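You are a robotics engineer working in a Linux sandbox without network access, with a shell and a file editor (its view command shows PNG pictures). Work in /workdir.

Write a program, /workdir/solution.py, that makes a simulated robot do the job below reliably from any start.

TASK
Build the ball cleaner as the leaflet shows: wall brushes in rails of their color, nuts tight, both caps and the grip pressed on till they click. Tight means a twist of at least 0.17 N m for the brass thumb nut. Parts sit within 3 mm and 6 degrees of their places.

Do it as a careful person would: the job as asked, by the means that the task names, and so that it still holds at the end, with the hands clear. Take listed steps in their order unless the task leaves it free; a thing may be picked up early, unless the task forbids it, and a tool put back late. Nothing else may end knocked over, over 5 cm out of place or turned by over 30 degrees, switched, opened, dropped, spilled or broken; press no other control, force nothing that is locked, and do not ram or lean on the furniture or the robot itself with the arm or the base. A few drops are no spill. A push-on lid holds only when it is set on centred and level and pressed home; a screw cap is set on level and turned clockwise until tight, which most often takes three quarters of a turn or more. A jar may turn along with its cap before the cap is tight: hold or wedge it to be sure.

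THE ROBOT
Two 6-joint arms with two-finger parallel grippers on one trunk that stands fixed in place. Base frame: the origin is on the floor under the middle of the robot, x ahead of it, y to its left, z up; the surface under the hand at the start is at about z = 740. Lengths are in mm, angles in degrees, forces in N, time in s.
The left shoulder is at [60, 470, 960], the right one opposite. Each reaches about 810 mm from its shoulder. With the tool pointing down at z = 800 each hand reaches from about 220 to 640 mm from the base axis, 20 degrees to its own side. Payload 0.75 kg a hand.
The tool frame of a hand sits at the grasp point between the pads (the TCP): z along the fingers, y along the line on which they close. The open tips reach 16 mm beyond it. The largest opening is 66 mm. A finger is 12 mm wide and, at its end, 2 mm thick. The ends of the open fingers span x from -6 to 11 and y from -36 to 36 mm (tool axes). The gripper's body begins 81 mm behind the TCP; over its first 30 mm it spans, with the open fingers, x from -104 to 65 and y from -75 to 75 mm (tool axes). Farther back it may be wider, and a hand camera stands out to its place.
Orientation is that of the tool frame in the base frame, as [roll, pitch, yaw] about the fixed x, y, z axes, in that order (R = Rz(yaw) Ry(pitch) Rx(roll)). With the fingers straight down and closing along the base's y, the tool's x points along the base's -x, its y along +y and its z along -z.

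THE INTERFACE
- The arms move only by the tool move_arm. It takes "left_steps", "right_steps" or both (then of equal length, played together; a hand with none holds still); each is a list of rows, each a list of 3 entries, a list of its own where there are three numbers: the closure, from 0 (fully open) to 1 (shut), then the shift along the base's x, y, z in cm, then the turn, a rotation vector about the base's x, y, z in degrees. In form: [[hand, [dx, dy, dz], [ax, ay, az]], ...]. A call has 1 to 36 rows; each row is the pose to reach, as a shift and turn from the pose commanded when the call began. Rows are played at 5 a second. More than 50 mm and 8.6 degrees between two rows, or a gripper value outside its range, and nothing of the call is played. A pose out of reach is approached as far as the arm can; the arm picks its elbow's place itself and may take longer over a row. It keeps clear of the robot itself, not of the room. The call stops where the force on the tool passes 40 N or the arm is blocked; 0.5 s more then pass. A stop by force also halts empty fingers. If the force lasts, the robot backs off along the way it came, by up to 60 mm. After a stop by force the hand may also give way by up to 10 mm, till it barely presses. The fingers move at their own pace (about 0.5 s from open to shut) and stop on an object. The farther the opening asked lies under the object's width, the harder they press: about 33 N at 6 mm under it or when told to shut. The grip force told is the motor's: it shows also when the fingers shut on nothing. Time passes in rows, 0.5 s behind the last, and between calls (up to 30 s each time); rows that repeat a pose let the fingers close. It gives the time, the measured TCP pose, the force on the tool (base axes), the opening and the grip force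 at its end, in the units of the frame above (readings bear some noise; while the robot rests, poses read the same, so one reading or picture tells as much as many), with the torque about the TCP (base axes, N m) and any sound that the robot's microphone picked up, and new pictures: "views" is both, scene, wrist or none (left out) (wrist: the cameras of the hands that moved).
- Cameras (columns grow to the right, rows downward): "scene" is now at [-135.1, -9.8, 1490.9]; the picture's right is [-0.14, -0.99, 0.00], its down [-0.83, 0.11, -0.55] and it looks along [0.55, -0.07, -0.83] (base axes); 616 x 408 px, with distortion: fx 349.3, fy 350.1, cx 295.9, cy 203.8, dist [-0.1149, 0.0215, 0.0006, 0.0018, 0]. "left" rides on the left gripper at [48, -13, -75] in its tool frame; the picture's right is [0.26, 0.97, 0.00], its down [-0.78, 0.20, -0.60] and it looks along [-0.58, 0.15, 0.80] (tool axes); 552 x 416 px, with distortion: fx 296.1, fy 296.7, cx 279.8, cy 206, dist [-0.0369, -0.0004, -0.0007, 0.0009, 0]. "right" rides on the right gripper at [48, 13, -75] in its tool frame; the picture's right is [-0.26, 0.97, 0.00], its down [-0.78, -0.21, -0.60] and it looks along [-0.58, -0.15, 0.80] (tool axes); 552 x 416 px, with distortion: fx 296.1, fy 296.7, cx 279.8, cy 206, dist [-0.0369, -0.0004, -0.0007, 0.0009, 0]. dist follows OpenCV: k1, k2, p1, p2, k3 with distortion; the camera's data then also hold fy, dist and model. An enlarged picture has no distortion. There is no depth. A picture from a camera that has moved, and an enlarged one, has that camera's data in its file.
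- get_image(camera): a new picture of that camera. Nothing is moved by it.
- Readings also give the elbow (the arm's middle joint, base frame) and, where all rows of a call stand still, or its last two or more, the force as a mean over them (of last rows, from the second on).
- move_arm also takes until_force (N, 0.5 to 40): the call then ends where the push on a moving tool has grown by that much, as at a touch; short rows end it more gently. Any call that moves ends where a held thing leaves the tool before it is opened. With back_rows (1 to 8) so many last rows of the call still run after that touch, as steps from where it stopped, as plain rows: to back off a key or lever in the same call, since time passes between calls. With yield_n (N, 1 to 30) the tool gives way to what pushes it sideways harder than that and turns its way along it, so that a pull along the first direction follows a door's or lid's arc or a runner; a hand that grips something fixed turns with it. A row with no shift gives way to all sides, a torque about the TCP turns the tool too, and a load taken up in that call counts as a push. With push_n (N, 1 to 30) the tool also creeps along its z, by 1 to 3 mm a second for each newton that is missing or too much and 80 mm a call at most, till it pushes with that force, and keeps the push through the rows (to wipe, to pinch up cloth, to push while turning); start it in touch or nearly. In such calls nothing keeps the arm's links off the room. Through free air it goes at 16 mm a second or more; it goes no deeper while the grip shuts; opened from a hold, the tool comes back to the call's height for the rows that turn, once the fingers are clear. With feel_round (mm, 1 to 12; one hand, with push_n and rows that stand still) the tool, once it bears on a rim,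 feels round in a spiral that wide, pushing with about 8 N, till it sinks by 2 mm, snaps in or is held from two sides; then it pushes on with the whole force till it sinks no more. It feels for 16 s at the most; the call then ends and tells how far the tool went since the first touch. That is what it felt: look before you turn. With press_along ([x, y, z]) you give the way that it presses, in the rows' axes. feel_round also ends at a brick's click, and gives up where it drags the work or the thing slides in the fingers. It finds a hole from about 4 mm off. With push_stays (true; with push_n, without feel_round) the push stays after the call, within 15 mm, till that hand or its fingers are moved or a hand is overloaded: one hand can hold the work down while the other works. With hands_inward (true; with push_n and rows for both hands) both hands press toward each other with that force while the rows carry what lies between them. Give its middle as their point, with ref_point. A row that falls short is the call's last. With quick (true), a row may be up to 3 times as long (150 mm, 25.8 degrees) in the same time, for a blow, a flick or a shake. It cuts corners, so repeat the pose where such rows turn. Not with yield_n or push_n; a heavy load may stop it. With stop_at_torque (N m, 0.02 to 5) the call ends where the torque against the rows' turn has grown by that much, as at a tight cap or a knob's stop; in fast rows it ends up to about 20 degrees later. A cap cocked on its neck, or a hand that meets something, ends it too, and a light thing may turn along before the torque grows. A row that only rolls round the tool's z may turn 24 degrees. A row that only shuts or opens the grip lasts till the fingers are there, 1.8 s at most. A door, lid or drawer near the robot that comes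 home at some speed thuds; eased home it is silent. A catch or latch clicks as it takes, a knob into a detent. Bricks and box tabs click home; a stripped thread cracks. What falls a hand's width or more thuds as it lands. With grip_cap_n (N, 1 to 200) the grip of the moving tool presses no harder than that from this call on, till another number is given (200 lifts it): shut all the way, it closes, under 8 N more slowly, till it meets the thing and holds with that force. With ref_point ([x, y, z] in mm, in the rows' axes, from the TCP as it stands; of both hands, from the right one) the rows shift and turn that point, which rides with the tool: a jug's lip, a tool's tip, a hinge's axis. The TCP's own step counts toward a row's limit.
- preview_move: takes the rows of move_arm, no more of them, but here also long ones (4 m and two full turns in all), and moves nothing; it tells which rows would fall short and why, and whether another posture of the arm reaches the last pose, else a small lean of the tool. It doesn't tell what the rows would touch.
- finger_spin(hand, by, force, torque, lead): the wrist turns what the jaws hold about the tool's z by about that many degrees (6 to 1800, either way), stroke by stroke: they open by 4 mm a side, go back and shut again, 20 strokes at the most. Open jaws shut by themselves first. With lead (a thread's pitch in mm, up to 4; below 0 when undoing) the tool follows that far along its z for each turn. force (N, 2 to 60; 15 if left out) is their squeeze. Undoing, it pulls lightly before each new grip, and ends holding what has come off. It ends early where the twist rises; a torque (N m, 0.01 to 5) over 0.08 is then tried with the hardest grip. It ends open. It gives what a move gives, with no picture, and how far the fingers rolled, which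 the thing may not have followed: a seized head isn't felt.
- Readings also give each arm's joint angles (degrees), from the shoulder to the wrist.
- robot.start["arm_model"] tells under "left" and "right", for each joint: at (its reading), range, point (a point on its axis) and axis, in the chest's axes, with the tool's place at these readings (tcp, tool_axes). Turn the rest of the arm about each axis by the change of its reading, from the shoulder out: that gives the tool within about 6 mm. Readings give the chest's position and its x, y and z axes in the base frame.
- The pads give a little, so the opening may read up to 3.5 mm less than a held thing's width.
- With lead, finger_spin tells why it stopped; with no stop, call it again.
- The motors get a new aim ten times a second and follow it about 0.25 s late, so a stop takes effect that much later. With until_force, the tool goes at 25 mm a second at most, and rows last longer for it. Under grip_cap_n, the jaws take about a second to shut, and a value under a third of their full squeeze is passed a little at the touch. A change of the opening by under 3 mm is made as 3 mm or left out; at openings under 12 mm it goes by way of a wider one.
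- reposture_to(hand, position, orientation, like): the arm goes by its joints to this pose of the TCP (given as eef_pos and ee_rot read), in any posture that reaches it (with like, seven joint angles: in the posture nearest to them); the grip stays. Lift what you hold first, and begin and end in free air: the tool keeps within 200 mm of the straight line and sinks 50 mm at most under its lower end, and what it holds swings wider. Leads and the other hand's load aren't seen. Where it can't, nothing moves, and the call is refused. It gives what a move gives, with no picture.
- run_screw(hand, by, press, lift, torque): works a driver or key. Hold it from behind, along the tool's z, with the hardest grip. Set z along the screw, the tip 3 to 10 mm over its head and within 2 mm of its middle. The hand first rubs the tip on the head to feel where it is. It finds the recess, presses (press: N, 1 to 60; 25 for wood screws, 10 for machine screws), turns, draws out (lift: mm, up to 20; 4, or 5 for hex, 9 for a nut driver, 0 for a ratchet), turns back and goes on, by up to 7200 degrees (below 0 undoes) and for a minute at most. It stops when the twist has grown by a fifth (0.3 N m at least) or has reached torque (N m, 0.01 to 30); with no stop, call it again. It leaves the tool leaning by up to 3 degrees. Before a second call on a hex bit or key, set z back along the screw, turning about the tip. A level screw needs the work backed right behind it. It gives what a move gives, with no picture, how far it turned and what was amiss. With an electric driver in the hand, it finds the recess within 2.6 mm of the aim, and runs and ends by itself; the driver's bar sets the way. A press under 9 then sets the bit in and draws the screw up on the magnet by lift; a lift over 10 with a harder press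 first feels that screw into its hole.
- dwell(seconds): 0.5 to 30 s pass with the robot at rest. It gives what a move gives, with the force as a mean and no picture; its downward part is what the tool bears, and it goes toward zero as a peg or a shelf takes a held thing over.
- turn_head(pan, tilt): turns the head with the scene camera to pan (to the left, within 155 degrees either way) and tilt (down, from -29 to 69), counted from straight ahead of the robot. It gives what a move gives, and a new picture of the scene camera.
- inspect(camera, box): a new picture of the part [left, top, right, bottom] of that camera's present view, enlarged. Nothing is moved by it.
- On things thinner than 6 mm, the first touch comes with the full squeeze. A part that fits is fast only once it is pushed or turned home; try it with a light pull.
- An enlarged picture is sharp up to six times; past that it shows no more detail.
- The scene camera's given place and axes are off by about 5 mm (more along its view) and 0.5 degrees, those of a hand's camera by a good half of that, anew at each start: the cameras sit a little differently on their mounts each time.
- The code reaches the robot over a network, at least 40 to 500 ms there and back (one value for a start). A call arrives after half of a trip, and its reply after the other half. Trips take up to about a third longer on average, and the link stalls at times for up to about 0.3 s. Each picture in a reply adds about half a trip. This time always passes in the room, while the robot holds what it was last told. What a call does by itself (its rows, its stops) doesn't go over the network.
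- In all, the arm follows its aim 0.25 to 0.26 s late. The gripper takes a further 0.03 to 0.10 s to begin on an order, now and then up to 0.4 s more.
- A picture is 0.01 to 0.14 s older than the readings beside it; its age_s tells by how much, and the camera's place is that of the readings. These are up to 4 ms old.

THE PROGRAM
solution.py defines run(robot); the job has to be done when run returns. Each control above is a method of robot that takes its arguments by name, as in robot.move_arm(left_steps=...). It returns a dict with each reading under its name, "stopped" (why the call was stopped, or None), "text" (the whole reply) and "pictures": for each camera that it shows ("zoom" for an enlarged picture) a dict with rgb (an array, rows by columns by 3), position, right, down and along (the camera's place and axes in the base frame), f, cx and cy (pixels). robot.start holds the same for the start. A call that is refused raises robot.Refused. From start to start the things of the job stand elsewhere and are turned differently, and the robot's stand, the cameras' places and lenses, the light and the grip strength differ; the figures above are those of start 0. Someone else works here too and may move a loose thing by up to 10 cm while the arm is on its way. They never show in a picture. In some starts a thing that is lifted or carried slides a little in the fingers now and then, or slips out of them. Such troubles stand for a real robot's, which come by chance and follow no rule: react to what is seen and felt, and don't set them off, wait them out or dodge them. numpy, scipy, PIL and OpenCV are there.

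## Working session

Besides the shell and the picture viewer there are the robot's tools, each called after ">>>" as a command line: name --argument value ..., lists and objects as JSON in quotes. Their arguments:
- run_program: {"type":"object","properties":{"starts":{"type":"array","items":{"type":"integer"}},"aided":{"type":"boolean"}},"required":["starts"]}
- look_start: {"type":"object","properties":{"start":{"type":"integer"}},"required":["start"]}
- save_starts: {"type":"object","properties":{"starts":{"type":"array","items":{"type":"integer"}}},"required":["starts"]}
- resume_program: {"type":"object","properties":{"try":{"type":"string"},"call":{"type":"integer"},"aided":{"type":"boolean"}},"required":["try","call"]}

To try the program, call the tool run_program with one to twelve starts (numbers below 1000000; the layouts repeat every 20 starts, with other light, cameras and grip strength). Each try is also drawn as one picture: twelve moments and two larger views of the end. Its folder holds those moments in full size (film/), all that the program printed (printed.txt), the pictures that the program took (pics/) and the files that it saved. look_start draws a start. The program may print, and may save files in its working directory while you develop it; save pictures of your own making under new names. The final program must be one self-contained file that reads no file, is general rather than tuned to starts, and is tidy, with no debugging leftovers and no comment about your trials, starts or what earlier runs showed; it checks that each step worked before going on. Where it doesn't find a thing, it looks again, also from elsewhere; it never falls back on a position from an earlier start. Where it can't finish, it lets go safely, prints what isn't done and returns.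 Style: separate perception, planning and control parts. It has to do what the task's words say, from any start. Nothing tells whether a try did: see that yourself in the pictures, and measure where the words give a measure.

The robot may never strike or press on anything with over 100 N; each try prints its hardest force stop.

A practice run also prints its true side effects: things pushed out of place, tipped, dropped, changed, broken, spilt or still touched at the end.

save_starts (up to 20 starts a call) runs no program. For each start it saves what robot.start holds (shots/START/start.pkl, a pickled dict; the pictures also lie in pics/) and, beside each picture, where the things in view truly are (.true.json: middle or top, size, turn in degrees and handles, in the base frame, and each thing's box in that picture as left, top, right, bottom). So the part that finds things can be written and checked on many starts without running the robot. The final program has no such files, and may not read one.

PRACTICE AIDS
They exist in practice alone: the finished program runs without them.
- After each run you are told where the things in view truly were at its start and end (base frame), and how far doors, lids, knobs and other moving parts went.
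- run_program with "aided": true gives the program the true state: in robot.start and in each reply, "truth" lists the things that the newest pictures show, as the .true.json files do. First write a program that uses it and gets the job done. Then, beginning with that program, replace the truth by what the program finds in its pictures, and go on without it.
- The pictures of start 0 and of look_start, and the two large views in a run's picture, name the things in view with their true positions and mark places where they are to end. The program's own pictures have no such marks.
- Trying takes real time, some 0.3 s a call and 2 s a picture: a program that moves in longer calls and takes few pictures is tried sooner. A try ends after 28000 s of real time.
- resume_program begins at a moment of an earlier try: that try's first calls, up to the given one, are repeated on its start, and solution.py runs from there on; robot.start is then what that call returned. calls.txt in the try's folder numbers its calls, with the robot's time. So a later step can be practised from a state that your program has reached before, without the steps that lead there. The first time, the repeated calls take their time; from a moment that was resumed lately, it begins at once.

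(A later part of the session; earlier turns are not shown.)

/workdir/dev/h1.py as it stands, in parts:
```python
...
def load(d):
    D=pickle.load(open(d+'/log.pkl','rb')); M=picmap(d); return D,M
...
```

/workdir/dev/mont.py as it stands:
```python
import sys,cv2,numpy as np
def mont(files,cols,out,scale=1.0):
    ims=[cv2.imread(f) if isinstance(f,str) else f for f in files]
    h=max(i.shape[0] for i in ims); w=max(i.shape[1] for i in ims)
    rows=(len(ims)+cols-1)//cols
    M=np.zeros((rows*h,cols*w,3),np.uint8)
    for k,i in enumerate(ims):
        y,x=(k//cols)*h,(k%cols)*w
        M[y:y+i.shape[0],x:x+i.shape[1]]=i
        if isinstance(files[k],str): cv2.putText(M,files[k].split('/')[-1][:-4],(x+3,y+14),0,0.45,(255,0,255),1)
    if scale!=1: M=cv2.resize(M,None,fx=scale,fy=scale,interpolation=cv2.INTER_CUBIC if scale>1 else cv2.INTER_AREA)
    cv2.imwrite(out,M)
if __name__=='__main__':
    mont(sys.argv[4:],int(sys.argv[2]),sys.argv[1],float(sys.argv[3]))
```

```bash
cd /workdir && sed -n 60,140p runs/023_start105/say.txt | cut -c1-200; ls runs/023_start105 | head -50; grep -h "APPROACH seal ring" runs/021_*/say.txt runs/020_*/say.txt runs/023_*/say.txt | cut -c1-140
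```

```text
[18 56.6] grip left 17 -> 16.8 0.1 [-2.2  7.   0.7]
[19 58.7] move l by [ 0. -0. 45.] off [-1.4  0.9 -2.7] Fz -3.8 w 16.8
[20 58.7]   fit left tub share 0.74 n 397 twist [-1.7  1.8 -1.   0.1  0.1  0.5] 0.2s 
[20 58.7]   DRAGGED [337.8 -16.3 740.1] 10.0
[20 58.7]    TRUTH tub [341.  -16.3 740. ] 10.0 {'tilt': 0, 'foot_top_z': [740.0, 843.0]}
[20 58.7] ===== APPROACH tub right [ 0.  0. 44.] yaw 90 lean 0 tilt 0 w 8 at [338. -16. 740.]
[21 65.0] move l by [ 79.9 568.9 108.2] off [-0.2 -2.   2.8] Fz -0.2 w 16.8
[22 70.4] move r by [  -3.9  527.3 -126.1] off [-4.6  1.1 -4.3] Fz 2.6 w 26.0
[23 70.4]   fit right tub share 0.72 n 372 twist [-11.1  -5.2   2.9   2.8   6.5   0. ] 0.2s 
[24 72.8] move r by [  7.  -12.  -18.4] off [ 4.6 -1.6 -1.3] Fz 2.8 w 26.0
[25 74.2] move r by [-4.6  1.7  1.3] off [ 2.   0.4 -1.3] Fz -2.6 w 26.0
[26 75.5] move r by [-2.  -0.4  1.3] off [ 2.   0.5 -1. ] Fz -2.2 w 26.0
[27 75.5]   fit right tub share 0.71 n 305 twist [ 0.1  1.8  0.9  0.4 -0.1  0.1] 0.1s 
[28 77.9] move r by [ -2.2   0.7 -24.1] off [2.2 1.  0.9] Fz 1.5 w 26.0
[29 79.2] move r by [-2.2 -1.1 -1. ] off [-0.1  0.6 -0.5] Fz -2.7 w 26.0
[30 80.9] grip right 0 -> 7.6 33.1 [ 4.9  6.4 -0.3]
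[35 89.8]   strain [294.8 -36.5 795.5] F [3.8 4.5 0.3] T [-0.13  0.12 -0.01] w 7.6 clicks 0
[36 91.3] grip right 16 -> 15.7 0.0 [ 2.7  4.6 -2.8]
[37 93.4] move r by [-0. -0. 45.] off [ 0.2 -0.7  1. ] Fz -3.7 w 15.7
[38 93.4]   fit right tub share 0.73 n 337 twist [-0.2  0.4  0.5  0.1  0.1 -4.1] 0.2s 
[38 93.4]   DRAGGED [295.5 -40.3 740.3] 5.6
[38 93.4]    TRUTH tub [296.  -39.2 740. ] 5.0 {'tilt': 0, 'foot_top_z': [740.0, 843.0]}
[38 93.4] ===== APPROACH seal ring left [ 5. 75.  3.] yaw -4 lean 0 tilt 0 w 9 at [607. 365. 758.]
[39 99.4] move l by [ 273.6 -100.5 -163.3] off [-0.3  0.9 -2.4] Fz 0.5 w 26.9
[39 99.4] move r by [  48.4 -502.4  129.8] off [0.1 0.1 4.8] Fz 0.0 w 15.7
[40 99.4]   fit left board+ share 0.48 n 216 twist [-4.7 -2.   1.9  1.4  0.7 -0.3] 0.1s 
[40 99.4]   fit left seal ring share 0.76 n 87 twist [-1.  -0.1  1.8  0.4  0.2 -0.6] 0.0s 
[41 101.8] move l by [ -2.9  -5.2 -16.3] off [-0.1  1.2  1.2] Fz 2.5 w 26.9
[42 101.8]   fit left board+ share 0.54 n 212 twist [-0.7  0.3 -0.1  0.1  0.2  0. ] 0.1s 
[42 101.8]   fit left seal ring share 0.73 n 105 twist [-0.2  0.   0.3  0.1  0.  -0.1] 0.0s 
[43 104.0] move l by [ -0.4  -1.  -15.3] off [-0.4  1.   1.3] Fz 1.7 w 26.9
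[44 105.3] move l by [ 0.5 -1.1 -1.4] off [-1.   1.1 -1. ] Fz 2.1 w 26.9
[45 106.7] move l by [ 1.  -1.1  1. ] off [1.1 1.  2.4] Fz 0.9 w 26.9
[46 108.4] grip left 0 -> 0.0 25.9 [-1.6 -0.6  2. ]
[46 108.4] MISHAP the fingers missed the seal ring
[47 112.3] move l by [-279.7  106.   193.5] off [0.7 0.3 0.9] Fz 0.7 w 0.0
[49 113.7]   fit scene tub share 0.76 n 664 twist [-3.6  2.8  3.3  0.1 -0.   0.3] 0.2s 
[50 113.7]   fit scene board+ share 0.73 n 700 twist [ 0.7 -2.1 -1.9 -0.1 -0.  -0. ] 0.2s 
[50 113.7]   fit scene floor brush share 0.72 n 177 twist [-0.7 -0.3  0.7 -0.   0.1 -0. ] 0.1s 
[50 113.7]   fit scene rotor share 0.81 n 302 twist [ 1.  -0.8 -1.3  0.  -0.   0. ] 0.0s 
[50 113.7]   fit scene red wall brush share 0.86 n 116 twist [ 0.6  0.3 -0.5  0.  -0.   0.3] 0.0s 
[50 113.7]   fit scene blue wall brush share 0.77 n 117 twist [-0.1  0.1  0.1  0.1  0.   0.1] 0.0s 
[50 113.7]   fit scene red wall brush share 0.71 n 117 twist [ 1.1  0.3 -1.1  0.1  0.   0.1] 0.0s 
[50 113.7]   fit scene blue wall brush share 0.74 n 116 twist [-0.1  0.1  0.1  0.1 -0.  -0.1] 0.0s 
[50 113.7]   fit scene bushing share 0.94 n 108 twist [ 0.8  0.4 -1.1  0.  -0.   0. ] 0.0s 
[51 113.7]   fit scene board+ share 0.80 n 700 twist [ 0.4 -0.3  0.2  0.  -0.  -0. ] 0.1s 
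[51 113.7]   fit scene lid share 0.78 n 542 twist [-0.2  0.1  0.2  0.  -0.   0. ] 0.1s 
[51 113.7]   fit scene port cap share 0.91 n 117 twist [-1.   0.2  1.3  0.   0.   0. ] 0.0s 
[51 113.7]   fit scene crank share 0.77 n 219 twist [ 0.6 -0.3 -0.7  0.  -0.  -0. ] 0.1s 
[51 113.7]   fit scene grip share 0.83 n 108 twist [ 2.3 -1.5 -2.9 -0.  -0.  -0. ] 0.0s 
[51 113.7]   fit scene nut share 0.85 n 75 twist [ 0.6 -0.2 -0.7  0.  -0.  -0. ] 0.0s 
[51 113.7]   fit scene nut share 0.84 n 75 twist [ 1.7 -0.4 -1.8 -0.  -0.  -0. ] 0.0s 
[51 113.7]   fit scene nut share 0.76 n 75 twist [ 1.1 -0.2 -1.2 -0.  -0.   0. ] 0.0s 
[51 113.7]   fit scene shaft cap share 0.86 n 60 twist [ 2.  -0.7 -2.3  0.   0.1  0. ] 0.0s 
[51 113.7] SURVEY 1s missing ['seal ring'] board [573. 297. 740.] -0; board [ 571. -285.  740.] -0; tub [297. -43. 740.] 5; lid [ 605. -347.  764.] -0; floor brush [609. 359. 749.] -0; rotor [481. 297
[53 113.7]   SIGHT seal ring 1.19 [607. 352. 759.] y-110 t0 | 1.19 [613. 362. 744.] y-110 t0 | 1.19 [606. 370. 760.] y110 t0 | 1.18 [612. 362. 746.] y110 t0
[53 113.7]   fit scene seal ring share 0.75 n 570 twist [-1.1  1.1 -1.4  0.1  0.1  0. ] 0.1s 
[53 113.7]   HUNT seal ring [611. 360.] True [611.5 361.3 758.3] tilt 0 4s
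[53 113.7]     TRUE {'name': 'seal ring', 'centre': [615.0, 363.0, 763.0], 'size': [188.0, 178.0, 5.0], 'yaw': -90.0, 'tilt': 0, 'foot_top_z': [761.0, 766.0]}
[53 113.7] ===== APPROACH seal ring left [  5. -75.   7.] yaw 4 lean 0 tilt 0 w 9 at [611. 361. 758.]
[54 127.0] move l by [ 198.  -162.4 -160.2] off [-1.7 -2.1 -1.3] Fz 2.6 w 26.9
[55 127.0]   fit left board+ share 0.56 n 475 twist [ 2.3  0.7 -0.8 -0.2 -1.4  0.3] 0.2s 
[55 127.0]   fit left seal ring share 0.63 n 161 twist [ 2.6 -1.5  2.  -0.6  0.5  0.8] 0.1s 
[56 129.5] move l by [ -0.4  -0.3 -23. ] off [ 1.4  0.7 -1. ] Fz 1.8 w 26.9
[57 130.8] move l by [-1.5 -0.7  1.1] off [ 0.6  0.9 -0.7] Fz -2.5 w 26.9
[58 130.8]   fit left board+ share 0.60 n 437 twist [ 0.5  0.3 -0.8  0.2  0.1 -0. ] 0.1s 
[58 130.8]   fit left seal ring share 0.63 n 143 twist [ 0.3  0.2 -0.1 -0.1  0.3  0.2] 0.1s 
[59 133.2] move l by [ -0.2  -1.2 -10.1] off [-2.4  0.9 -2.3] Fz 2.1 w 26.9
[60 134.5] move l by [ 2.4 -0.9  2.4] off [ 0.1  0.2 -0.6] Fz -3.6 w 26.9
[61 136.2] grip left 0 -> 7.3 33.1 [-2.2  0.4 -0.3]
[62 137.9] move l by [ 0.  0. 28.] off [-0.7  0.2 -0.7] Fz -4.6 w 7.3
[63 137.9]   fit left seal ring share 0.49 n 71 twist [ 0.6  0.3  0.  -0.3  0.4 -0.7] 0.1s 
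[64 137.9]   fit scene seal ring share 0.66 n 259 twist [-0.6 -0.6  2.4  1.   0.5  0. ] 0.1s 
[64 137.9]   in hand [ 0.5  0.2  1.6  0.7  0.8 -0.7]
[64 137.9]   SET DOWN seal ring [240. 200. 739.] tilt 0
[65 145.2] move l by [-287.3 -251.7  -24.3] off [ 2.5 -0.8  3.7] Fz 5.1 w 7.6
[66 145.2]   fit left seal ring share 0.10 n 82 twist [-0.5 -1.1  0.6 -0.   0.1 -0.2] 0.1s REJECTED
[67 145.2]   fit scene seal ring share 0.14 n 199 twist [ 2.9  3.7  2.3  0.4 -0.6  0.2] 0.1s REJECTED
[67 145.2] MISHAP the seal ring is not where it was
[68 151.6] move l by [ 91.8 416.  186.6] off [0.4 2.7 1.3] Fz -0.7 w 6.4
[70 153.0]   fit scene tub share 0.77 n 663 twist [-1.5  0.3  2.7  0.  -0.  -0. ] 0.2s 
calls.txt
film
film.png
log.pkl
o_000_left.jpg
o_000_right.jpg
o_002_scene.jpg
o_003_scene.jpg
o_004_scene.jpg
o_005_scene.jpg
o_007_left.jpg
o_011_left.jpg
o_020_left.jpg
o_023_right.jpg
o_027_right.jpg
o_038_right.jpg
o_040_left.jpg
o_042_left.jpg
o_049_scene.jpg
o_050_scene.jpg
o_051_scene.jpg
o_053_scene.jpg
o_055_left.jpg
o_058_left.jpg
o_063_left.jpg
o_064_scene.jpg
o_066_left.jpg
o_067_scene.jpg
o_070_scene.jpg
o_071_scene.jpg
o_072_scene.jpg
o_076_scene.jpg
o_077_scene.jpg
o_078_scene.jpg
o_081_scene.jpg
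o_083_left.jpg
o_085_left.jpg
o_091_scene.jpg
o_092_scene.jpg
o_093_scene.jpg
o_117_left.jpg
o_120_right.jpg
o_122_right.jpg
o_125_left.jpg
o_127_right.jpg
o_129_left.jpg
o_131_right.jpg
o_134_scene.jpg
o_135_scene.jpg
o_136_scene.jpg
[167 297.4] ===== APPROACH seal ring left [ 5. 75.  3.] yaw -4 lean 0 tilt 0 w 9 at [600. 369. 758.]
[177 298.7] ===== APPROACH seal ring left [ 5. 75.  3.] yaw -4 lean 0 tilt 0 w 9 at [601. 366. 759.]
[172 268.5] ===== APPROACH seal ring left [ 5. 75.  3.] yaw -4 lean 0 tilt 0 w 9 at [598. 352. 758.]
[189 286.3] ===== APPROACH seal ring left [ 5. 75.  3.] yaw -4 lean 0 tilt 0 w 9 at [587. 377. 757.]
[179 271.4] ===== APPROACH seal ring left [ 5. 75.  3.] yaw -4 lean 0 tilt 0 w 9 at [594. 375. 757.]
[181 275.9] ===== APPROACH seal ring left [ 5. 75.  3.] yaw -4 lean 0 tilt 0 w 9 at [600. 369. 759.]
[197 329.2] ===== APPROACH seal ring left [ 5. 75.  3.] yaw -4 lean 0 tilt 0 w 9 at [606. 347. 758.]
[174 255.4] ===== APPROACH seal ring left [ 5. 75.  3.] yaw -4 lean 0 tilt 0 w 9 at [603. 367. 759.]
[180 277.0] ===== APPROACH seal ring left [ 5. 75.  3.] yaw -4 lean 0 tilt 0 w 9 at [603. 362. 759.]
[181 297.9] ===== APPROACH seal ring left [ 5. 75.  3.] yaw -4 lean 0 tilt 0 w 9 at [615. 363. 758.]
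[188 296.4] ===== APPROACH seal ring left [ 5. 75.  3.] yaw -4 lean 0 tilt 0 w 9 at [604. 370. 758.]
[188 276.1] ===== APPROACH seal ring left [ 5. 75.  3.] yaw -4 lean 0 tilt 0 w 9 at [601. 366. 758.]
[187 290.3] ===== APPROACH seal ring left [ 5. 75.  3.] yaw -4 lean 0 tilt 0 w 9 at [599. 354. 757.]
[184 278.8] ===== APPROACH seal ring left [ 5. 75.  3.] yaw -4 lean 0 tilt 0 w 9 at [587. 377. 758.]
[216 342.3] ===== APPROACH seal ring left [ 5. 75.  3.] yaw -4 lean 0 tilt 0 w 9 at [596. 359. 758.]
[190 274.6] ===== APPROACH seal ring left [ 5. 75.  3.] yaw -4 lean 0 tilt 0 w 9 at [592. 362. 758.]
[184 274.6] ===== APPROACH seal ring left [ 5. 75.  3.] yaw -4 lean 0 tilt 0 w 9 at [607. 379. 759.]
[204 295.5] ===== APPROACH seal ring left [ 5. 75.  3.] yaw -4 lean 0 tilt 5 w 9 at [602. 403. 752.]
[182 278.6] ===== APPROACH seal ring left [ 5. 75.  3.] yaw -4 lean 0 tilt 0 w 9 at [601. 381. 758.]
[185 303.6] ===== APPROACH seal ring left [ 5. 75.  3.] yaw -4 lean 0 tilt 0 w 9 at [607. 358. 759.]
[174 274.7] ===== APPROACH seal ring left [ 5. 75.  3.] yaw -4 lean 0 tilt 0 w 9 at [609. 361. 758.]
[173 323.1] ===== APPROACH seal ring left [ 5. 75.  3.] yaw -4 lean 0 tilt 0 w 9 at [603. 344. 758.]
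[196 319.6] ===== APPROACH seal ring left [ 5. 75.  3.] yaw -4 lean 0 tilt 0 w 9 at [600. 363. 759.]
[169 273.1] ===== APPROACH seal ring left [ 5. 75.  3.] yaw -4 lean 0 tilt 0 w 9 at [604. 369. 758.]
[170 258.7] ===== APPROACH seal ring left [ 5. 75.  3.] yaw -4 lean 0 tilt 0 w 9 at [600. 367. 758.]
[35 68.5] ===== APPROACH seal ring left [ 5. 75.  3.] yaw -4 lean 0 tilt 0 w 9 at [607. 372. 757.]
[38 80.8] ===== APPROACH seal ring left [ 5. 75.  3.] yaw -4 lean 0 tilt 0 w 9 at [590. 379. 757.]
[38 93.4] ===== APPROACH seal ring left [ 5. 75.  3.] yaw -4 lean 0 tilt 0 w 9 at [607. 365. 758.]
[53 113.7] ===== APPROACH seal ring left [  5. -75.   7.] yaw 4 lean 0 tilt 0 w 9 at [611. 361. 758.]
[81 167.8] ===== APPROACH seal ring left [ 69. -31.   7.] yaw -114 lean 0 tilt 1 w 9 at [262. 182. 736.]
[139 286.4] ===== APPROACH seal ring left [ 5. 75.  7.] yaw -4 lean 0 tilt 0 w 9 at [261. 181. 740.]
[203 419.1] ===== APPROACH seal ring left [ 5. 75.  7.] yaw -4 lean 0 tilt 0 w 9 at [261. 181. 739.]
[38 84.1] ===== APPROACH seal ring left [ 5. 75.  3.] yaw -4 lean 0 tilt 0 w 9 at [614. 364. 757.]
```

```bash
cd /workdir && python3 dev/mont.py /tmp/m.jpg 2 0.7 runs/023_start105/o_040_left.jpg runs/023_start105/o_042_left.jpg runs/023_start105/o_066_left.jpg runs/023_start105/o_067_scene.jpg
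```

```text
(no output)
```

View /tmp/m.jpg

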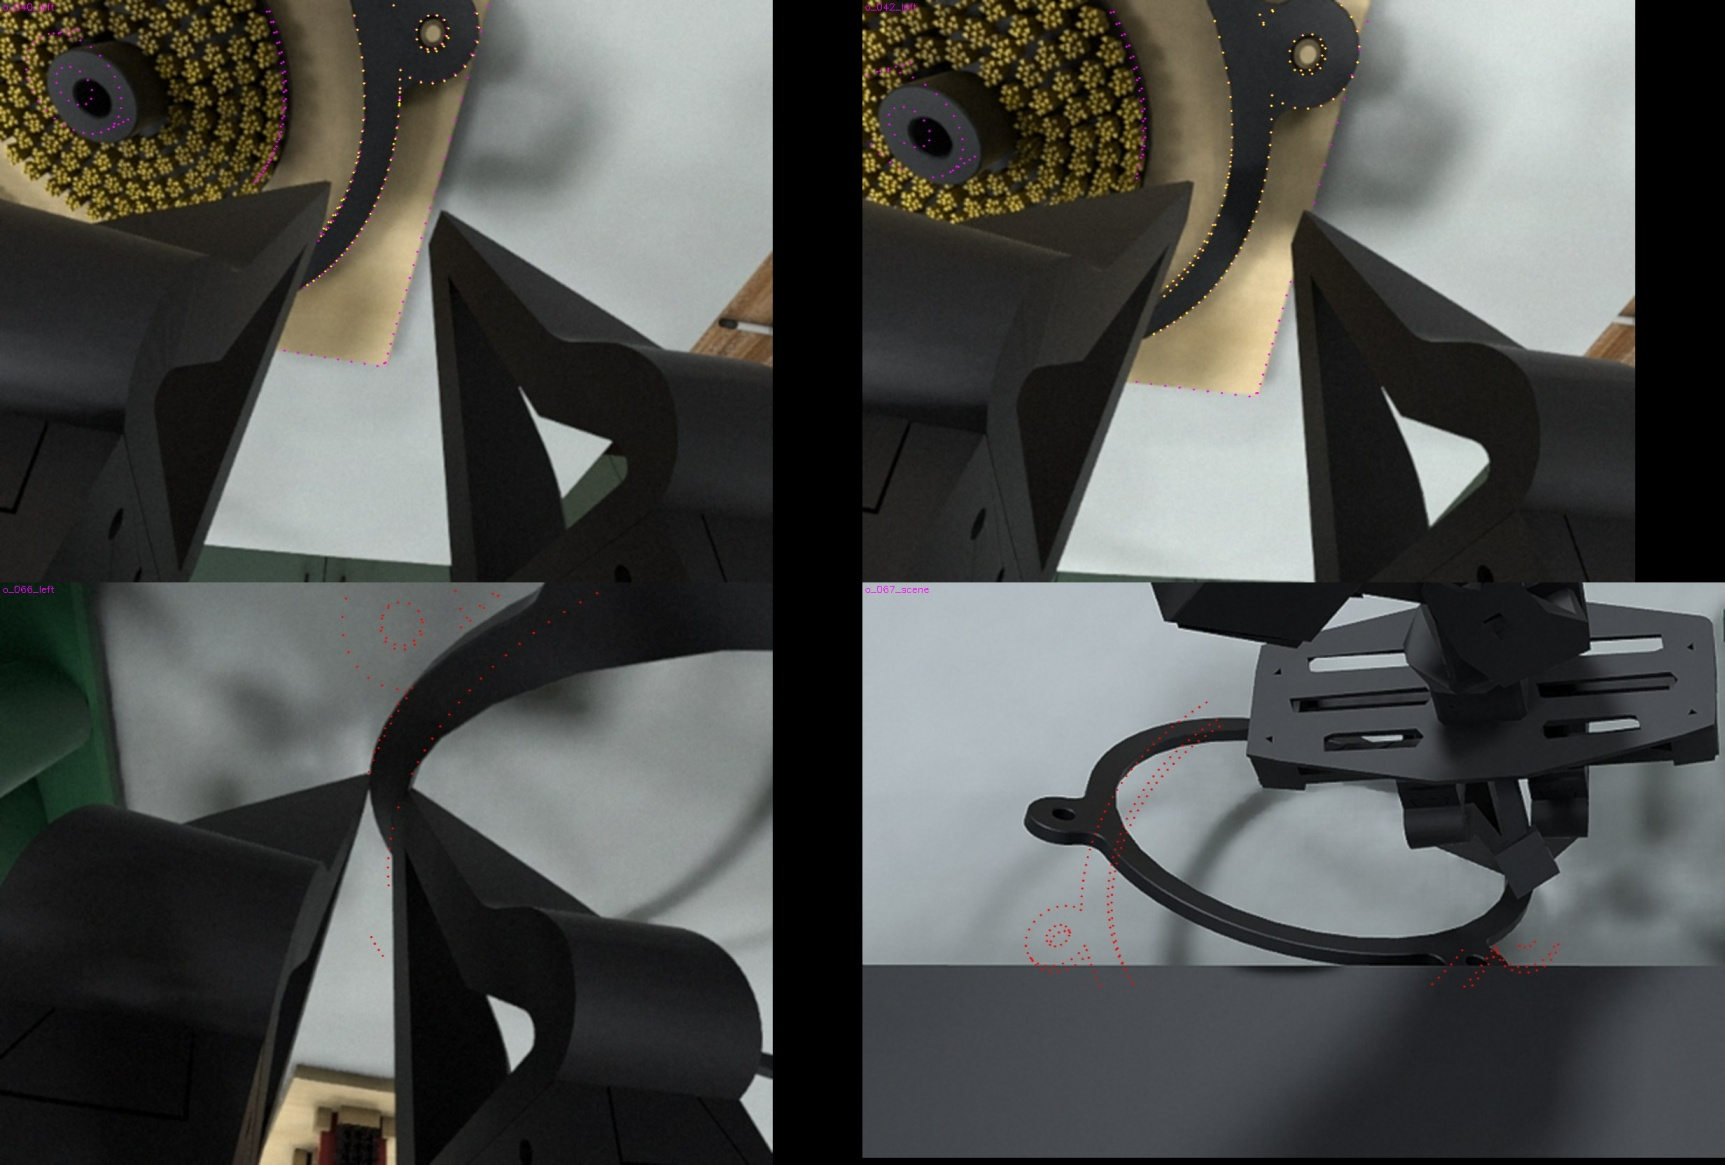

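```bash
cd /workdir && f(){ grep -n -E "APPROACH|MISHAP|HALT|HUNT.*True|TRUE|DEV DROP|SET DOWN|RELEASED|GIVEN|in hand|>>" runs/023_start$1/say.txt | cut -c1-230; }; f 100 | head -60
```

```text
48:[5 5.3] ===== APPROACH tub left [-74.   0.  68.] yaw -90 lean 15 tilt 15 w 9 at [517.  15. 740.]
63:[20 53.2] ===== APPROACH tub right [ 0.  0. 44.] yaw 90 lean 0 tilt 0 w 8 at [344. -13. 740.]
79:[37 83.7] ===== APPROACH red wall brush left [-1.  0. 55.] yaw 0 lean 18 tilt 18 w 40 at [607. 192. 748.]
93:[47 98.4]   in hand [ 0.9 -0.1  0.3  0.  -1.3 -0.2]
95:[49 102.4] DEV DROP red wall brush from [589. 177. 869.]
96:[49 102.4] MISHAP the red wall brush was let go
119:[58 107.8]   HUNT red wall brush [589. 177.] True [604.8 191.6 748.4] tilt 0 6s
120:[58 107.8]     TRUE {'name': 'red wall brush', 'centre': [460.0, 185.0, 779.0], 'size': [40.0, 16.0, 60.0], 'yaw': -90.0, 'tilt': 0, 'foot_top_z': [749.0, 809.0]}
121:[58 107.8]     TRUE {'name': 'red wall brush', 'centre': [600.0, 185.0, 779.0], 'size': [40.0, 16.0, 60.0], 'yaw': -90.0, 'tilt': 0, 'foot_top_z': [749.0, 809.0]}
122:[58 107.8] ===== APPROACH red wall brush left [-1.  0. 55.] yaw 0 lean 18 tilt 18 w 40 at [605. 192. 748.]
133:[66 129.3]   in hand [ 1.4 -0.3  2.2 -0.2 -1.7 -0.5]
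156:[82 154.4]   RELEASED red wall brush [ 1.1  0.2  0.4  0.1 -1.4 -0.1]
158:[82 154.4] ===== APPROACH blue wall brush left [-1.  0. 55.] yaw 0 lean 34 tilt 34 w 40 at [675. 192. 748.]
172:[93 173.2]   in hand [-0.3 -0.2 -0.8 -0.1 -0.6 -0.2]
173:[94 176.4]    >> move_arm None || heard: thud
175:[95 178.0] DEV DROP blue wall brush from [543.  73. 866.]
176:[95 178.0] MISHAP the blue wall brush was let go
198:[104 184.0]   HUNT blue wall brush [543.  73.] True [652.4 225.3 750.6] tilt 93 6s
199:[104 184.0]     TRUE {'name': 'blue wall brush', 'centre': [530.0, 185.0, 779.0], 'size': [40.0, 16.0, 60.0], 'yaw': -90.0, 'tilt': 0, 'foot_top_z': [749.0, 809.0]}
200:[104 184.0]     TRUE {'name': 'blue wall brush', 'centre': [639.0, 187.0, 763.0], 'size': [40.0, 16.0, 60.0], 'yaw': -18.0, 'tilt': 90, 'foot_top_z': [749.0, 777.0]}
201:[104 184.0] MISHAP no hand can bring the blue wall brush to its place
222:[112 194.5]   HUNT blue wall brush [652. 225.] True [652.  225.1 751. ] tilt 93 6s
223:[112 194.5]     TRUE {'name': 'blue wall brush', 'centre': [530.0, 185.0, 779.0], 'size': [40.0, 16.0, 60.0], 'yaw': -90.0, 'tilt': 0, 'foot_top_z': [749.0, 809.0]}
224:[112 194.5]     TRUE {'name': 'blue wall brush', 'centre': [639.0, 187.0, 763.0], 'size': [40.0, 16.0, 60.0], 'yaw': -18.0, 'tilt': 90, 'foot_top_z': [749.0, 777.0]}
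225:[112 194.5] MISHAP no hand can bring the blue wall brush to its place
246:[120 205.4]   HUNT blue wall brush [652. 225.] True [637.4 167.7 746.9] tilt 88 6s
247:[120 205.4]     TRUE {'name': 'blue wall brush', 'centre': [530.0, 185.0, 779.0], 'size': [40.0, 16.0, 60.0], 'yaw': -90.0, 'tilt': 0, 'foot_top_z': [749.0, 809.0]}
248:[120 205.4]     TRUE {'name': 'blue wall brush', 'centre': [639.0, 187.0, 763.0], 'size': [40.0, 16.0, 60.0], 'yaw': -18.0, 'tilt': 90, 'foot_top_z': [749.0, 777.0]}
249:[120 205.4] MISHAP no hand can bring the blue wall brush to its place
270:[128 216.3]   HUNT blue wall brush [637. 168.] True [651.6 224.9 751.7] tilt 93 5s
271:[128 216.3]     TRUE {'name': 'blue wall brush', 'centre': [530.0, 185.0, 779.0], 'size': [40.0, 16.0, 60.0], 'yaw': -90.0, 'tilt': 0, 'foot_top_z': [749.0, 809.0]}
272:[128 216.3]     TRUE {'name': 'blue wall brush', 'centre': [639.0, 187.0, 763.0], 'size': [40.0, 16.0, 60.0], 'yaw': -18.0, 'tilt': 90, 'foot_top_z': [749.0, 777.0]}
273:[128 216.3] MISHAP no hand can bring the blue wall brush to its place
294:[136 226.6]   HUNT blue wall brush [652. 225.] True [630.1 165.6 754.3] tilt 88 6s
295:[136 226.6]     TRUE {'name': 'blue wall brush', 'centre': [530.0, 185.0, 779.0], 'size': [40.0, 16.0, 60.0], 'yaw': -90.0, 'tilt': 0, 'foot_top_z': [749.0, 809.0]}
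296:[136 226.6]     TRUE {'name': 'blue wall brush', 'centre': [639.0, 187.0, 763.0], 'size': [40.0, 16.0, 60.0], 'yaw': -18.0, 'tilt': 90, 'foot_top_z': [749.0, 777.0]}
297:[136 226.6] MISHAP no hand can bring the blue wall brush to its place
298:[136 226.6] HALT no hand can bring the blue wall brush to its place
299:[136 226.6] GIVEN UP no hand can bring the blue wall brush to its place
300:[136 226.6] ===== APPROACH red wall brush left [-1.  0. 55.] yaw 0 lean 18 tilt 18 w 40 at [464. 190. 747.]
313:[146 250.0]   in hand [ 0.5 -0.3  0.1 -0.2 -1.1 -0.6]
315:[148 253.6] DEV DROP red wall brush from [462. 170. 867.]
316:[148 253.6] MISHAP the red wall brush was let go
337:[157 258.6]   HUNT red wall brush [462. 170.] True [463.3 190.1 747.7] tilt 0 6s
338:[157 258.6]     TRUE {'name': 'red wall brush', 'centre': [459.0, 185.0, 779.0], 'size': [40.0, 16.0, 60.0], 'yaw': -90.0, 'tilt': 0, 'foot_top_z': [749.0, 809.0]}
339:[157 258.6] ===== APPROACH red wall brush left [-1.  0. 55.] yaw 0 lean 18 tilt 18 w 40 at [463. 190. 748.]
350:[165 279.5]   in hand [ 1.2 -0.   1.9  0.  -1.3  0.2]
371:[180 299.7]   RELEASED red wall brush [ 0.9 -0.1  0.8  0.  -1.6  0.3]
374:[180 299.7] ===== APPROACH blue wall brush left [-1.  0. 55.] yaw 0 lean 18 tilt 18 w 40 at [533. 191. 748.]
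387:[190 313.1]   in hand [ 0.9  1.   1.5  1.1 -1.1 -0.9]
389:[192 316.9] DEV DROP blue wall brush from [528. 179. 867.]
390:[192 316.9] MISHAP the blue wall brush was let go
410:[201 322.2]   HUNT blue wall brush [528. 179.] True [521.8 223.  760. ] tilt 87 6s
411:[201 322.2]     TRUE {'name': 'blue wall brush', 'centre': [494.0, 222.0, 758.0], 'size': [40.0, 16.0, 60.0], 'yaw': -97.0, 'tilt': 88, 'foot_top_z': [749.0, 767.0]}
412:[201 322.2]     TRUE {'name': 'blue wall brush', 'centre': [638.0, 187.0, 763.0], 'size': [40.0, 16.0, 60.0], 'yaw': -18.0, 'tilt': 90, 'foot_top_z': [749.0, 776.0]}
413:[201 322.2] ===== APPROACH blue wall brush left [-4.  0. 54.] yaw 0 lean 80 tilt 7 w 40 at [522. 223. 760.]
422:[207 342.6] MISHAP something is in the way
423:[207 342.6] MISHAP move_arm was refused: row 1 steps farther than a row can; nothing moved
424:[207 342.6] MISHAP move_arm was refused: row 1 steps farther than a row can; nothing moved
425:[207 342.6] MISHAP move_arm was refused: row 1 steps farther than a row can; nothing moved
```

```bash
cd /workdir && sed -n 413,424p runs/023_start100/say.txt | cut -c1-200; python3 - <<'E'
import pickle, numpy as np
np.set_printoptions(precision=2, suppress=True, linewidth=170)
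L=pickle.load(open('runs/023_start100/log.pkl','rb'))['log']
for e in L[-3:]:
    print(e['n'], e['name']); print(e['reply']['text'][:900])
E
for s in 104 110; do grep -n -m3 -B8 -A3 "out of reach" runs/023_start$s/say.txt | cut -c1-330 | head -40; done
```

```text
[201 322.2] ===== APPROACH blue wall brush left [-4.  0. 54.] yaw 0 lean 80 tilt 7 w 40 at [522. 223. 760.]
[202 337.6] move l by [ 128.9 -308.9 -158.2] off [-1.4 -0.  -2. ] Fz 2.6 w 51.2
[203 337.6]   fit left board+ share 0.69 n 281 twist [ 0.3 -0.3 -0.7  0.1  0.1 -0.2] 0.1s 
[203 337.6]   fit left blue wall brush share 0.94 n 100 twist [-0.1 -0.1 -0.2 -0.2  0.   0.3] 0.0s 
[204 339.7] move l by [  1.7   0.1 -23.7] off [-0.7  0.5 -1.8] Fz 1.9 w 51.2
[205 339.7]   fit left board+ share 0.66 n 290 twist [-0.6  0.4  0.3  0.3  0.1 -0. ] 0.1s 
[205 339.7]   fit left blue wall brush share 0.90 n 100 twist [-0.  -0.2  0.2 -0.1  0.   0.3] 0.0s 
[206 341.5] move l by [  0.2  -0.2 -17.1] off [ 1.6 -0.6  4.8] Fz 8.6 w 50.8
[207 342.6] move l by [-1.5  0.6 -4.8] off [ 1.7 -0.7  4.7] Fz 13.7 w 50.6
[207 342.6] MISHAP something is in the way
[207 342.6] MISHAP move_arm was refused: row 1 steps farther than a row can; nothing moved
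[207 342.6] MISHAP move_arm was refused: row 1 steps farther than a row can; nothing moved
205 get_image
taken
206 move_arm
time: 341.5
left_eef_pos: [472.1, 220.3, 777.9]
left_ee_rot: [-178.5, 8.8, 173.7]
left_force: [-2.4, 0.4, 8.6]
left_torque: [-0.04, 0.2, -0.08]
left_grip_width: 50.8
left_gripper_force: 0.0
left_joint angles: [32.3, 35.7, 0.0, 94.6, -3.8, 41.3, 28.4]
left_elbow: [248.8, 351.1, 1168.9]
right_eef_pos: [332.5, -547.4, 973.6]
right_ee_rot: [-176.3, -2.7, -179.7]
right_force: [-0.4, 0.4, 0.0]
right_torque: [0.02, 0.0, -0.02]
right_grip_width: 15.6
right_gripper_force: 0.1
right_joint angles: [-12.9, -10.5, 0.0, 118.5, -4.4, 73.8, -12.1]
right_elbow: [64.0, -471.0, 1265.9]
left joints allow a turn about the tool's z of: [200.0, -140.0]
chest position: [-0.3, 0.1, 960.1]
chest axes: [[1.0, 0.0, 0.0002], [0.0, 1.0, 0.0], [-0.0002, 0.0, 1.0]]
head pan, tilt: [-0.1, 46.0]
207 move_arm
time: 342.6
left_eef_pos: [472.2, 220.2, 777.8]
left_ee_rot: [-178.4, 9.0, 173.7]
left_force: [0.3, 0.3, 13.7]
left_torque: [-0.21, 0.3, -0.14]
left_grip_width: 50.6
left_gripper_force: 0.2
left_joint angles: [32.2, 35.6, 0.0, 94.8, -3.7, 40.9, 28.4]
left_elbow: [248.8, 351.1, 1168.9]
right_eef_pos: [332.5, -547.4, 973.6]
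right_ee_rot: [-176.3, -2.7, -179.7]
right_force: [-0.2, -0.3, -0.4]
right_torque: [0.01, 0.0, -0.01]
right_grip_width: 15.6
right_gripper_force: 0.0
right_joint angles: [-12.9, -10.5, 0.0, 118.5, -4.4, 73.8, -12.1]
right_elbow: [64.0, -471.0, 1265.9]
left joints allow a turn about the tool's z of: [200.0, -140.0]
chest position: [-0.4, 0.1, 960.1]
chest axes: [[1.0, 0.0, 0.0003], [0.0, 1.0, 0.0], [-0.0003, 0.0, 1.0]]
head pan, tilt: [-0.1, 46.0]
472-[242 353.9] move l by [-0.1 -0.2 -7. ] off [-1.  -0.   1.4] Fz 7.1 w 58.8 C
473-[243 355.1] move l by [ 1.   0.  -3.9] off [-0.5 -0.8  3.4] Fz 11.4 w 58.8 C
474-[243 355.1]   LOWERED blue wall brush [-0.5 -0.9  0.3] [-0.2  0.2  0.2] F [-1.7  2.9 11.4]
475-[244 356.4] grip left 66.0 -> 66.0 0.1 [-3.3  6.4 10.6]
476-[245 358.1] move l by [ 0.  -0.  31.6] off [ 0.6 -1.   1.7] Fz -3.3 w 66.0
477-[246 358.1]   fit left blue wall brush share 0.85 n 108 twist [-0.3 -0.9  0.5 -0.2  0.2  0.3] 0.1s 
478-[246 358.1]   RELEASED blue wall brush [-0.1 -0.1  0.3 -0.2  0.1  0.3]
479-[246 358.1] ===== APPROACH blue wall brush left [-4.  0. 54.] yaw 180 lean 60 tilt 30 w 40 at [280. 120. 751.]
480:[247 363.2]    >> move_arm None || left hand out of reach, approached as far as the arm can: row 21 (row 21: the arm would meet the robot's body; short by 8.0 mm and 0.0 degrees)
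481-[247 363.2] move l by [-32.8   2.3   6.9] off [0.8 0.9 8.1] Fz 4.0 w 51.0
482:[247 363.2] MISHAP a move was stopped: out of reach
483-[248 369.9] move l by [124.9 419.2 163.6] off [-2.9 -2.8  2.1] Fz 0.1 w 51.0
484-[250 371.0]   fit scene tub share 0.74 n 680 twist [-0.8  0.3  1.5  0.  -0.   0. ] 0.2s 
485-[251 371.0]   fit scene board+ share 0.79 n 700 twist [ 0.  -0.1 -0.1  0.   0.   0. ] 0.2s 
--
495-[252 371.0]   fit scene seal ring share 0.74 n 578 twist [ 0.1  0.1 -0.2  0.   0.   0. ] 0.1s 
496-[252 371.0]   fit scene floor brush share 0.73 n 177 twist [-0.4 -0.1  0.4 -0.1  0.1  0. ] 0.1s 
497-[252 371.0]   fit scene rotor share 0.82 n 301 twist [ 0.9 -0.5 -1.2 -0.  -0.  -0. ] 0.0s 
498-[252 371.0]   fit scene red wall brush share 0.83 n 116 twist [-0.9 -0.2  1.   0.1  0.   0. ] 0.0s 
499-[252 371.0]   fit scene blue wall brush share 0.72 n 116 twist [ 0.5  0.1 -0.4  0.  -0.   0.1] 0.0s 
500-[252 371.0]   fit scene bushing share 0.95 n 108 twist [ 0.9  0.6 -1.2  0.   0.  -0. ] 0.0s 
501-[252 371.0] SURVEY 1s missing ['red wall brush'] board [ 570. -287.  738.] 180; board [567. 281. 738.] -1; tub [294. -40. 739.] 7; lid [ 603. -349.  762.] -1; seal ring [607. 343. 755.] -1; floor brush [604. 342. 747.] -1; rotor [476. 283. 747.] 59; red wall brush [461. 168. 746.] 0; blue wall brush [531. 166. 747.] 0; blue 
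502-[252 371.0] ===== APPROACH blue wall brush left [-4.  0. 54.] yaw 180 lean 60 tilt 30 w 40 at [280. 120. 751.]
503:[253 379.5]    >> move_arm None || left hand out of reach, approached as far as the arm can: row 30 (row 30: the arm would meet the robot's body; short by 7.0 mm and 0.0 degrees)
504-[253 379.5] move l by [-122.4 -417.  -174.1] off [1.8 1.5 6.9] Fz 5.3 w 51.0
505-[253 379.5] MISHAP a move was stopped: out of reach
506-[254 386.1] move l by [123.6 418.4 164.6] off [-2.4 -4.1  3.2] Fz 0.0 w 51.0
192-[93 189.2] move l by [-1.1  1.   0. ] off [-0.1 -0.1 -1.4] Fz -4.4 w 51.0
193-[94 190.7] grip left 0 -> 38.8 33.2 [  7.9 -10.    0.1]
194-[95 192.1] move l by [-0.  0. 28.] off [ 0.8 -0.5 -1.3] Fz -3.9 w 38.8
195-[96 192.1]   fit left red wall brush share 0.91 n 52 twist [-0.7  0.1 -0.8  0.6  0.8 -0.3] 0.1s 
196-[96 192.1]   in hand [ 0.6  0.  -0.7  0.6  0.9 -0.3]
197-[96 192.1]   SET DOWN red wall brush [250. 270. 754.] tilt 90
198-[97 200.1] move l by [-224.9  223.    -1.5] off [-1.4  3.1  2.1] Fz 1.9 w 38.8
199-[98 200.1]   fit left red wall brush share 0.90 n 50 twist [-0.   0.1  0.1  0.1  0.  -0.1] 0.0s 
200:[99 201.8]    >> move_arm None || left hand out of reach, approached as far as the arm can: row 4 (row 4: the arm would meet the robot's body; short by 5.0 mm and 0.0 degrees)
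201-[99 201.8] move l by [  1.2  -2.2 -20.1] off [ 0.2 -0.2  4. ] Fz 3.1 w 38.8
202:[99 201.8] MISHAP a move was stopped: out of reach
203-[100 206.2] move l by [ 92.9 278.  199.2] off [-0.  -4.5  2.3] Fz -4.1 w 38.8
204-[102 207.3]   fit scene tub share 0.78 n 655 twist [-1.   0.1  2.   0.  -0.1 -0. ] 0.2s 
205-[103 207.3]   fit scene board+ share 0.72 n 525 twist [ 0.4 -0.1 -0.9 -0.1 -0.  -0. ] 0.1s 
--
216-[104 207.3]   SIGHT crank 0.76 [698. 187. 749.] y-3 t0 | -0.26 [698. 188. 750.] y-179 t0 | -0.28 [699. 203. 750.] y-179 t0 | -0.34 [711. 264. 750.] y-4 t0
217-[104 207.3]   SIGHT grip 
218-[104 207.3]   SIGHT nut 
219-[104 207.3]   SIGHT shaft cap 
220-[104 207.3] SURVEY 5s missing ['lid', 'port cap', 'crank', 'grip', 'nut', 'nut', 'nut', 'shaft cap'] board [559. 292. 741.] -1; board [578. 273. 741.] 89; tub [291. -35. 741.] 5; seal ring [600. 356. 758.] -1; floor brush [596. 354. 750.] 89; rotor [467. 295. 750.] 59; red wall brush [452. 180. 749.] -0; blue wall brush [663
221-[104 207.3]   SET DOWN red wall brush [250. 270. 754.] tilt 90
222-[105 220.4] move l by [ -93.3 -273.2 -187.8] off [-1.7  2.9 -1.7] Fz 1.7 w 38.8
223-[106 220.4]   fit left red wall brush share 0.91 n 50 twist [-0.   0.   0.1  0.1  0.  -0. ] 0.0s 
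224:[107 221.8]    >> move_arm None || left hand out of reach, approached as far as the arm can: row 3 (row 3: the arm would meet the robot's body; short by 4.0 mm and 0.0 degrees)
225-[107 221.8] move l by [  1.7  -2.9 -16.3] off [0.2 0.2 2.8] Fz 3.3 w 38.8
226-[107 221.8] MISHAP a move was stopped: out of reach
227-[108 226.2] move l by [ 92.9 277.5 200.3] off [ 3.  -1.   2.2] Fz -2.3 w 38.8
```

```bash
cd /workdir && grep -n -E "SURVEY|SIGHT (board|tub)" runs/023_start110/say.txt | cut -c1-260 | head -14; for s in 100 101 102 103 104 105 106 107 108 109 111; do grep -m1 SURVEY runs/023_start$s/say.txt | cut -c1-140; done; python3 dev/mont.py /tmp/m.jpg 2 0.7 runs/023_start110/o_002_scene.jpg runs/023_start110/o_003_scene.jpg runs/023_start110/o_004_scene.jpg runs/023_start110/o_005_scene.jpg
```

```text
6:[2 5.3]   SIGHT board 1.20 [567. 297. 740.] y-2 t0 | 1.17 [567. 297. 740.] y178 t0 | 1.02 [584. 277. 740.] y89 t0 | -0.08 [ 573. -270.  740.] y1 t0
8:[2 5.3]   SIGHT board 1.02 [583. 276. 740.] y88 t0 | -0.08 [ 573. -271.  740.] y1 t0 | -0.28 [384. 278. 740.] y90 t0 | -0.35 [578. 144. 740.] y8 t0
10:[2 5.3]   SIGHT tub 1.34 [552.   7. 740.] y3 t0 | 1.18 [552.   7. 740.] y93 t0 | 1.17 [553.   7. 740.] y-177 t0 | 1.01 [553.   7. 740.] y-40 t0
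37:[5 5.3] SURVEY 23s missing ['lid', 'port cap', 'crank', 'grip', 'nut', 'nut', 'nut', 'shaft cap'] board [565. 291. 740.] -1; board [583. 271. 740.] 89; tub [547.   5. 740.] 3; seal ring [605. 354. 758.] -1; floor brush [602. 352. 749.] 89; rotor [472. 293. 
55:[9 29.8] SURVEY 6s missing ['lid', 'port cap', 'crank', 'grip', 'nut', 'nut', 'nut', 'shaft cap'] board [563. 290. 740.] -1; board [581. 270. 740.] 89; tub [545.   4. 740.] 3; seal ring [604. 353. 757.] -1; floor brush [600. 351. 749.] 89; rotor [471. 292. 
73:[13 37.5] SURVEY 6s missing ['lid', 'port cap', 'crank', 'grip', 'nut', 'nut', 'nut', 'shaft cap'] board [562. 290. 740.] -1; board [581. 270. 740.] 89; tub [544.   4. 740.] 3; seal ring [603. 353. 757.] -1; floor brush [599. 351. 749.] 89; rotor [470. 292.
91:[17 45.0] SURVEY 5s missing ['lid', 'port cap', 'crank', 'grip', 'nut', 'nut', 'nut', 'shaft cap'] board [562. 290. 739.] -1; board [581. 270. 739.] 89; tub [544.   4. 740.] 3; seal ring [603. 353. 757.] -1; floor brush [600. 351. 749.] 89; rotor [470. 292.
157:[66 124.3] SURVEY 5s missing ['lid', 'red wall brush', 'port cap', 'crank', 'grip', 'nut', 'nut', 'nut', 'shaft cap'] board [560. 291. 739.] -1; board [579. 271. 739.] 89; tub [292. -37. 739.] 5; seal ring [602. 354. 757.] -1; floor brush [598. 352. 749.] 
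220:[104 207.3] SURVEY 5s missing ['lid', 'port cap', 'crank', 'grip', 'nut', 'nut', 'nut', 'shaft cap'] board [559. 292. 741.] -1; board [578. 273. 741.] 89; tub [291. -35. 741.] 5; seal ring [600. 356. 758.] -1; floor brush [596. 354. 750.] 89; rotor [467. 2
244:[112 227.3] SURVEY 5s missing ['lid', 'port cap', 'crank', 'grip', 'nut', 'nut', 'nut', 'shaft cap'] board [559. 292. 741.] -1; board [578. 273. 741.] 89; tub [291. -35. 741.] 5; seal ring [600. 356. 758.] -1; floor brush [596. 354. 750.] 89; rotor [467. 2
270:[121 248.1] SURVEY 5s missing ['lid', 'port cap', 'crank', 'grip', 'nut', 'nut', 'nut', 'shaft cap'] board [559. 292. 741.] -1; board [578. 273. 741.] 89; tub [291. -35. 741.] 5; seal ring [600. 356. 758.] -1; floor brush [596. 354. 750.] 89; rotor [468. 2
294:[129 268.1] SURVEY 5s missing ['lid', 'port cap', 'crank', 'grip', 'nut', 'nut', 'nut', 'shaft cap'] board [559. 292. 741.] -1; board [578. 273. 741.] 89; tub [291. -35. 741.] 5; seal ring [601. 356. 758.] -1; floor brush [596. 354. 750.] 89; rotor [468. 2
350:[159 322.9] SURVEY 5s missing ['lid', 'blue wall brush', 'port cap', 'crank', 'grip', 'nut', 'nut', 'nut', 'shaft cap'] board [558. 293. 741.] -1; board [577. 273. 741.] 89; tub [290. -35. 741.] 5; seal ring [600. 356. 758.] -1; floor brush [596. 354. 750.
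372:[167 336.3] SURVEY 5s missing ['lid', 'blue wall brush', 'port cap', 'crank', 'grip', 'nut', 'nut', 'nut', 'shaft cap'] board [558. 293. 741.] -1; board [577. 273. 741.] 89; tub [290. -35. 741.] 5; seal ring [600. 356. 758.] -1; floor brush [596. 354. 750.
[5 5.3] SURVEY 22s missing [] board [ 574. -277.  740.] -180; board [572. 305. 740.] 0; tub [517.  15. 740.] -4; lid [ 607. -339.  763.] 0; 
[5 5.3] SURVEY 24s missing [] board [ 574. -273.  740.] -180; board [569. 309. 740.] 0; tub [493.  27. 740.] -6; lid [ 608. -335.  763.] 0; 
[5 5.6] SURVEY 23s missing [] board [ 574. -275.  740.] -179; board [553. 318. 740.] 2; tub [500.   3. 740.] 0; lid [ 609. -336.  763.] 1; s
[5 5.5] SURVEY 23s missing [] board [571. 311. 739.] 1; board [ 579. -273.  739.] -179; tub [483.  20. 739.] -2; lid [ 614. -334.  762.] 1; 
[5 5.4] SURVEY 23s missing [] board [ 570. -283.  739.] -180; board [559. 285. 739.] -1; tub [486.  -4. 739.] -3; lid [ 604. -345.  763.] 0;
[5 6.1] SURVEY 23s missing [] board [568. 301. 740.] -0; board [ 566. -282.  740.] -0; tub [504.  -2. 740.] -3; lid [ 600. -344.  764.] -0; 
[5 5.4] SURVEY 22s missing [] board [575. 302. 739.] -0; board [ 575. -281.  739.] -180; tub [522.  10. 739.] -0; lid [ 608. -342.  763.] -0
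[5 5.3] SURVEY 24s missing [] board [569. 302. 739.] 0; board [ 571. -281.  739.] -180; tub [518.   3. 739.] 8; lid [ 605. -342.  763.] 0; s
[5 5.5] SURVEY 23s missing [] board [ 571. -275.  739.] -180; board [567. 307. 739.] 0; tub [528.  15. 739.] 1; lid [ 605. -336.  763.] 0; s
[5 4.9] SURVEY 22s missing [] board [573. 307. 739.] 0; board [ 573. -276.  739.] -180; tub [481.  26. 739.] 0; lid [ 607. -337.  763.] 0; s
[5 5.4] SURVEY 23s missing ['lid'] board [563. 312. 740.] 1; board [ 574. -281.  740.] 180; tub [536.  -4. 740.] -2; seal ring [601. 376. 75
```

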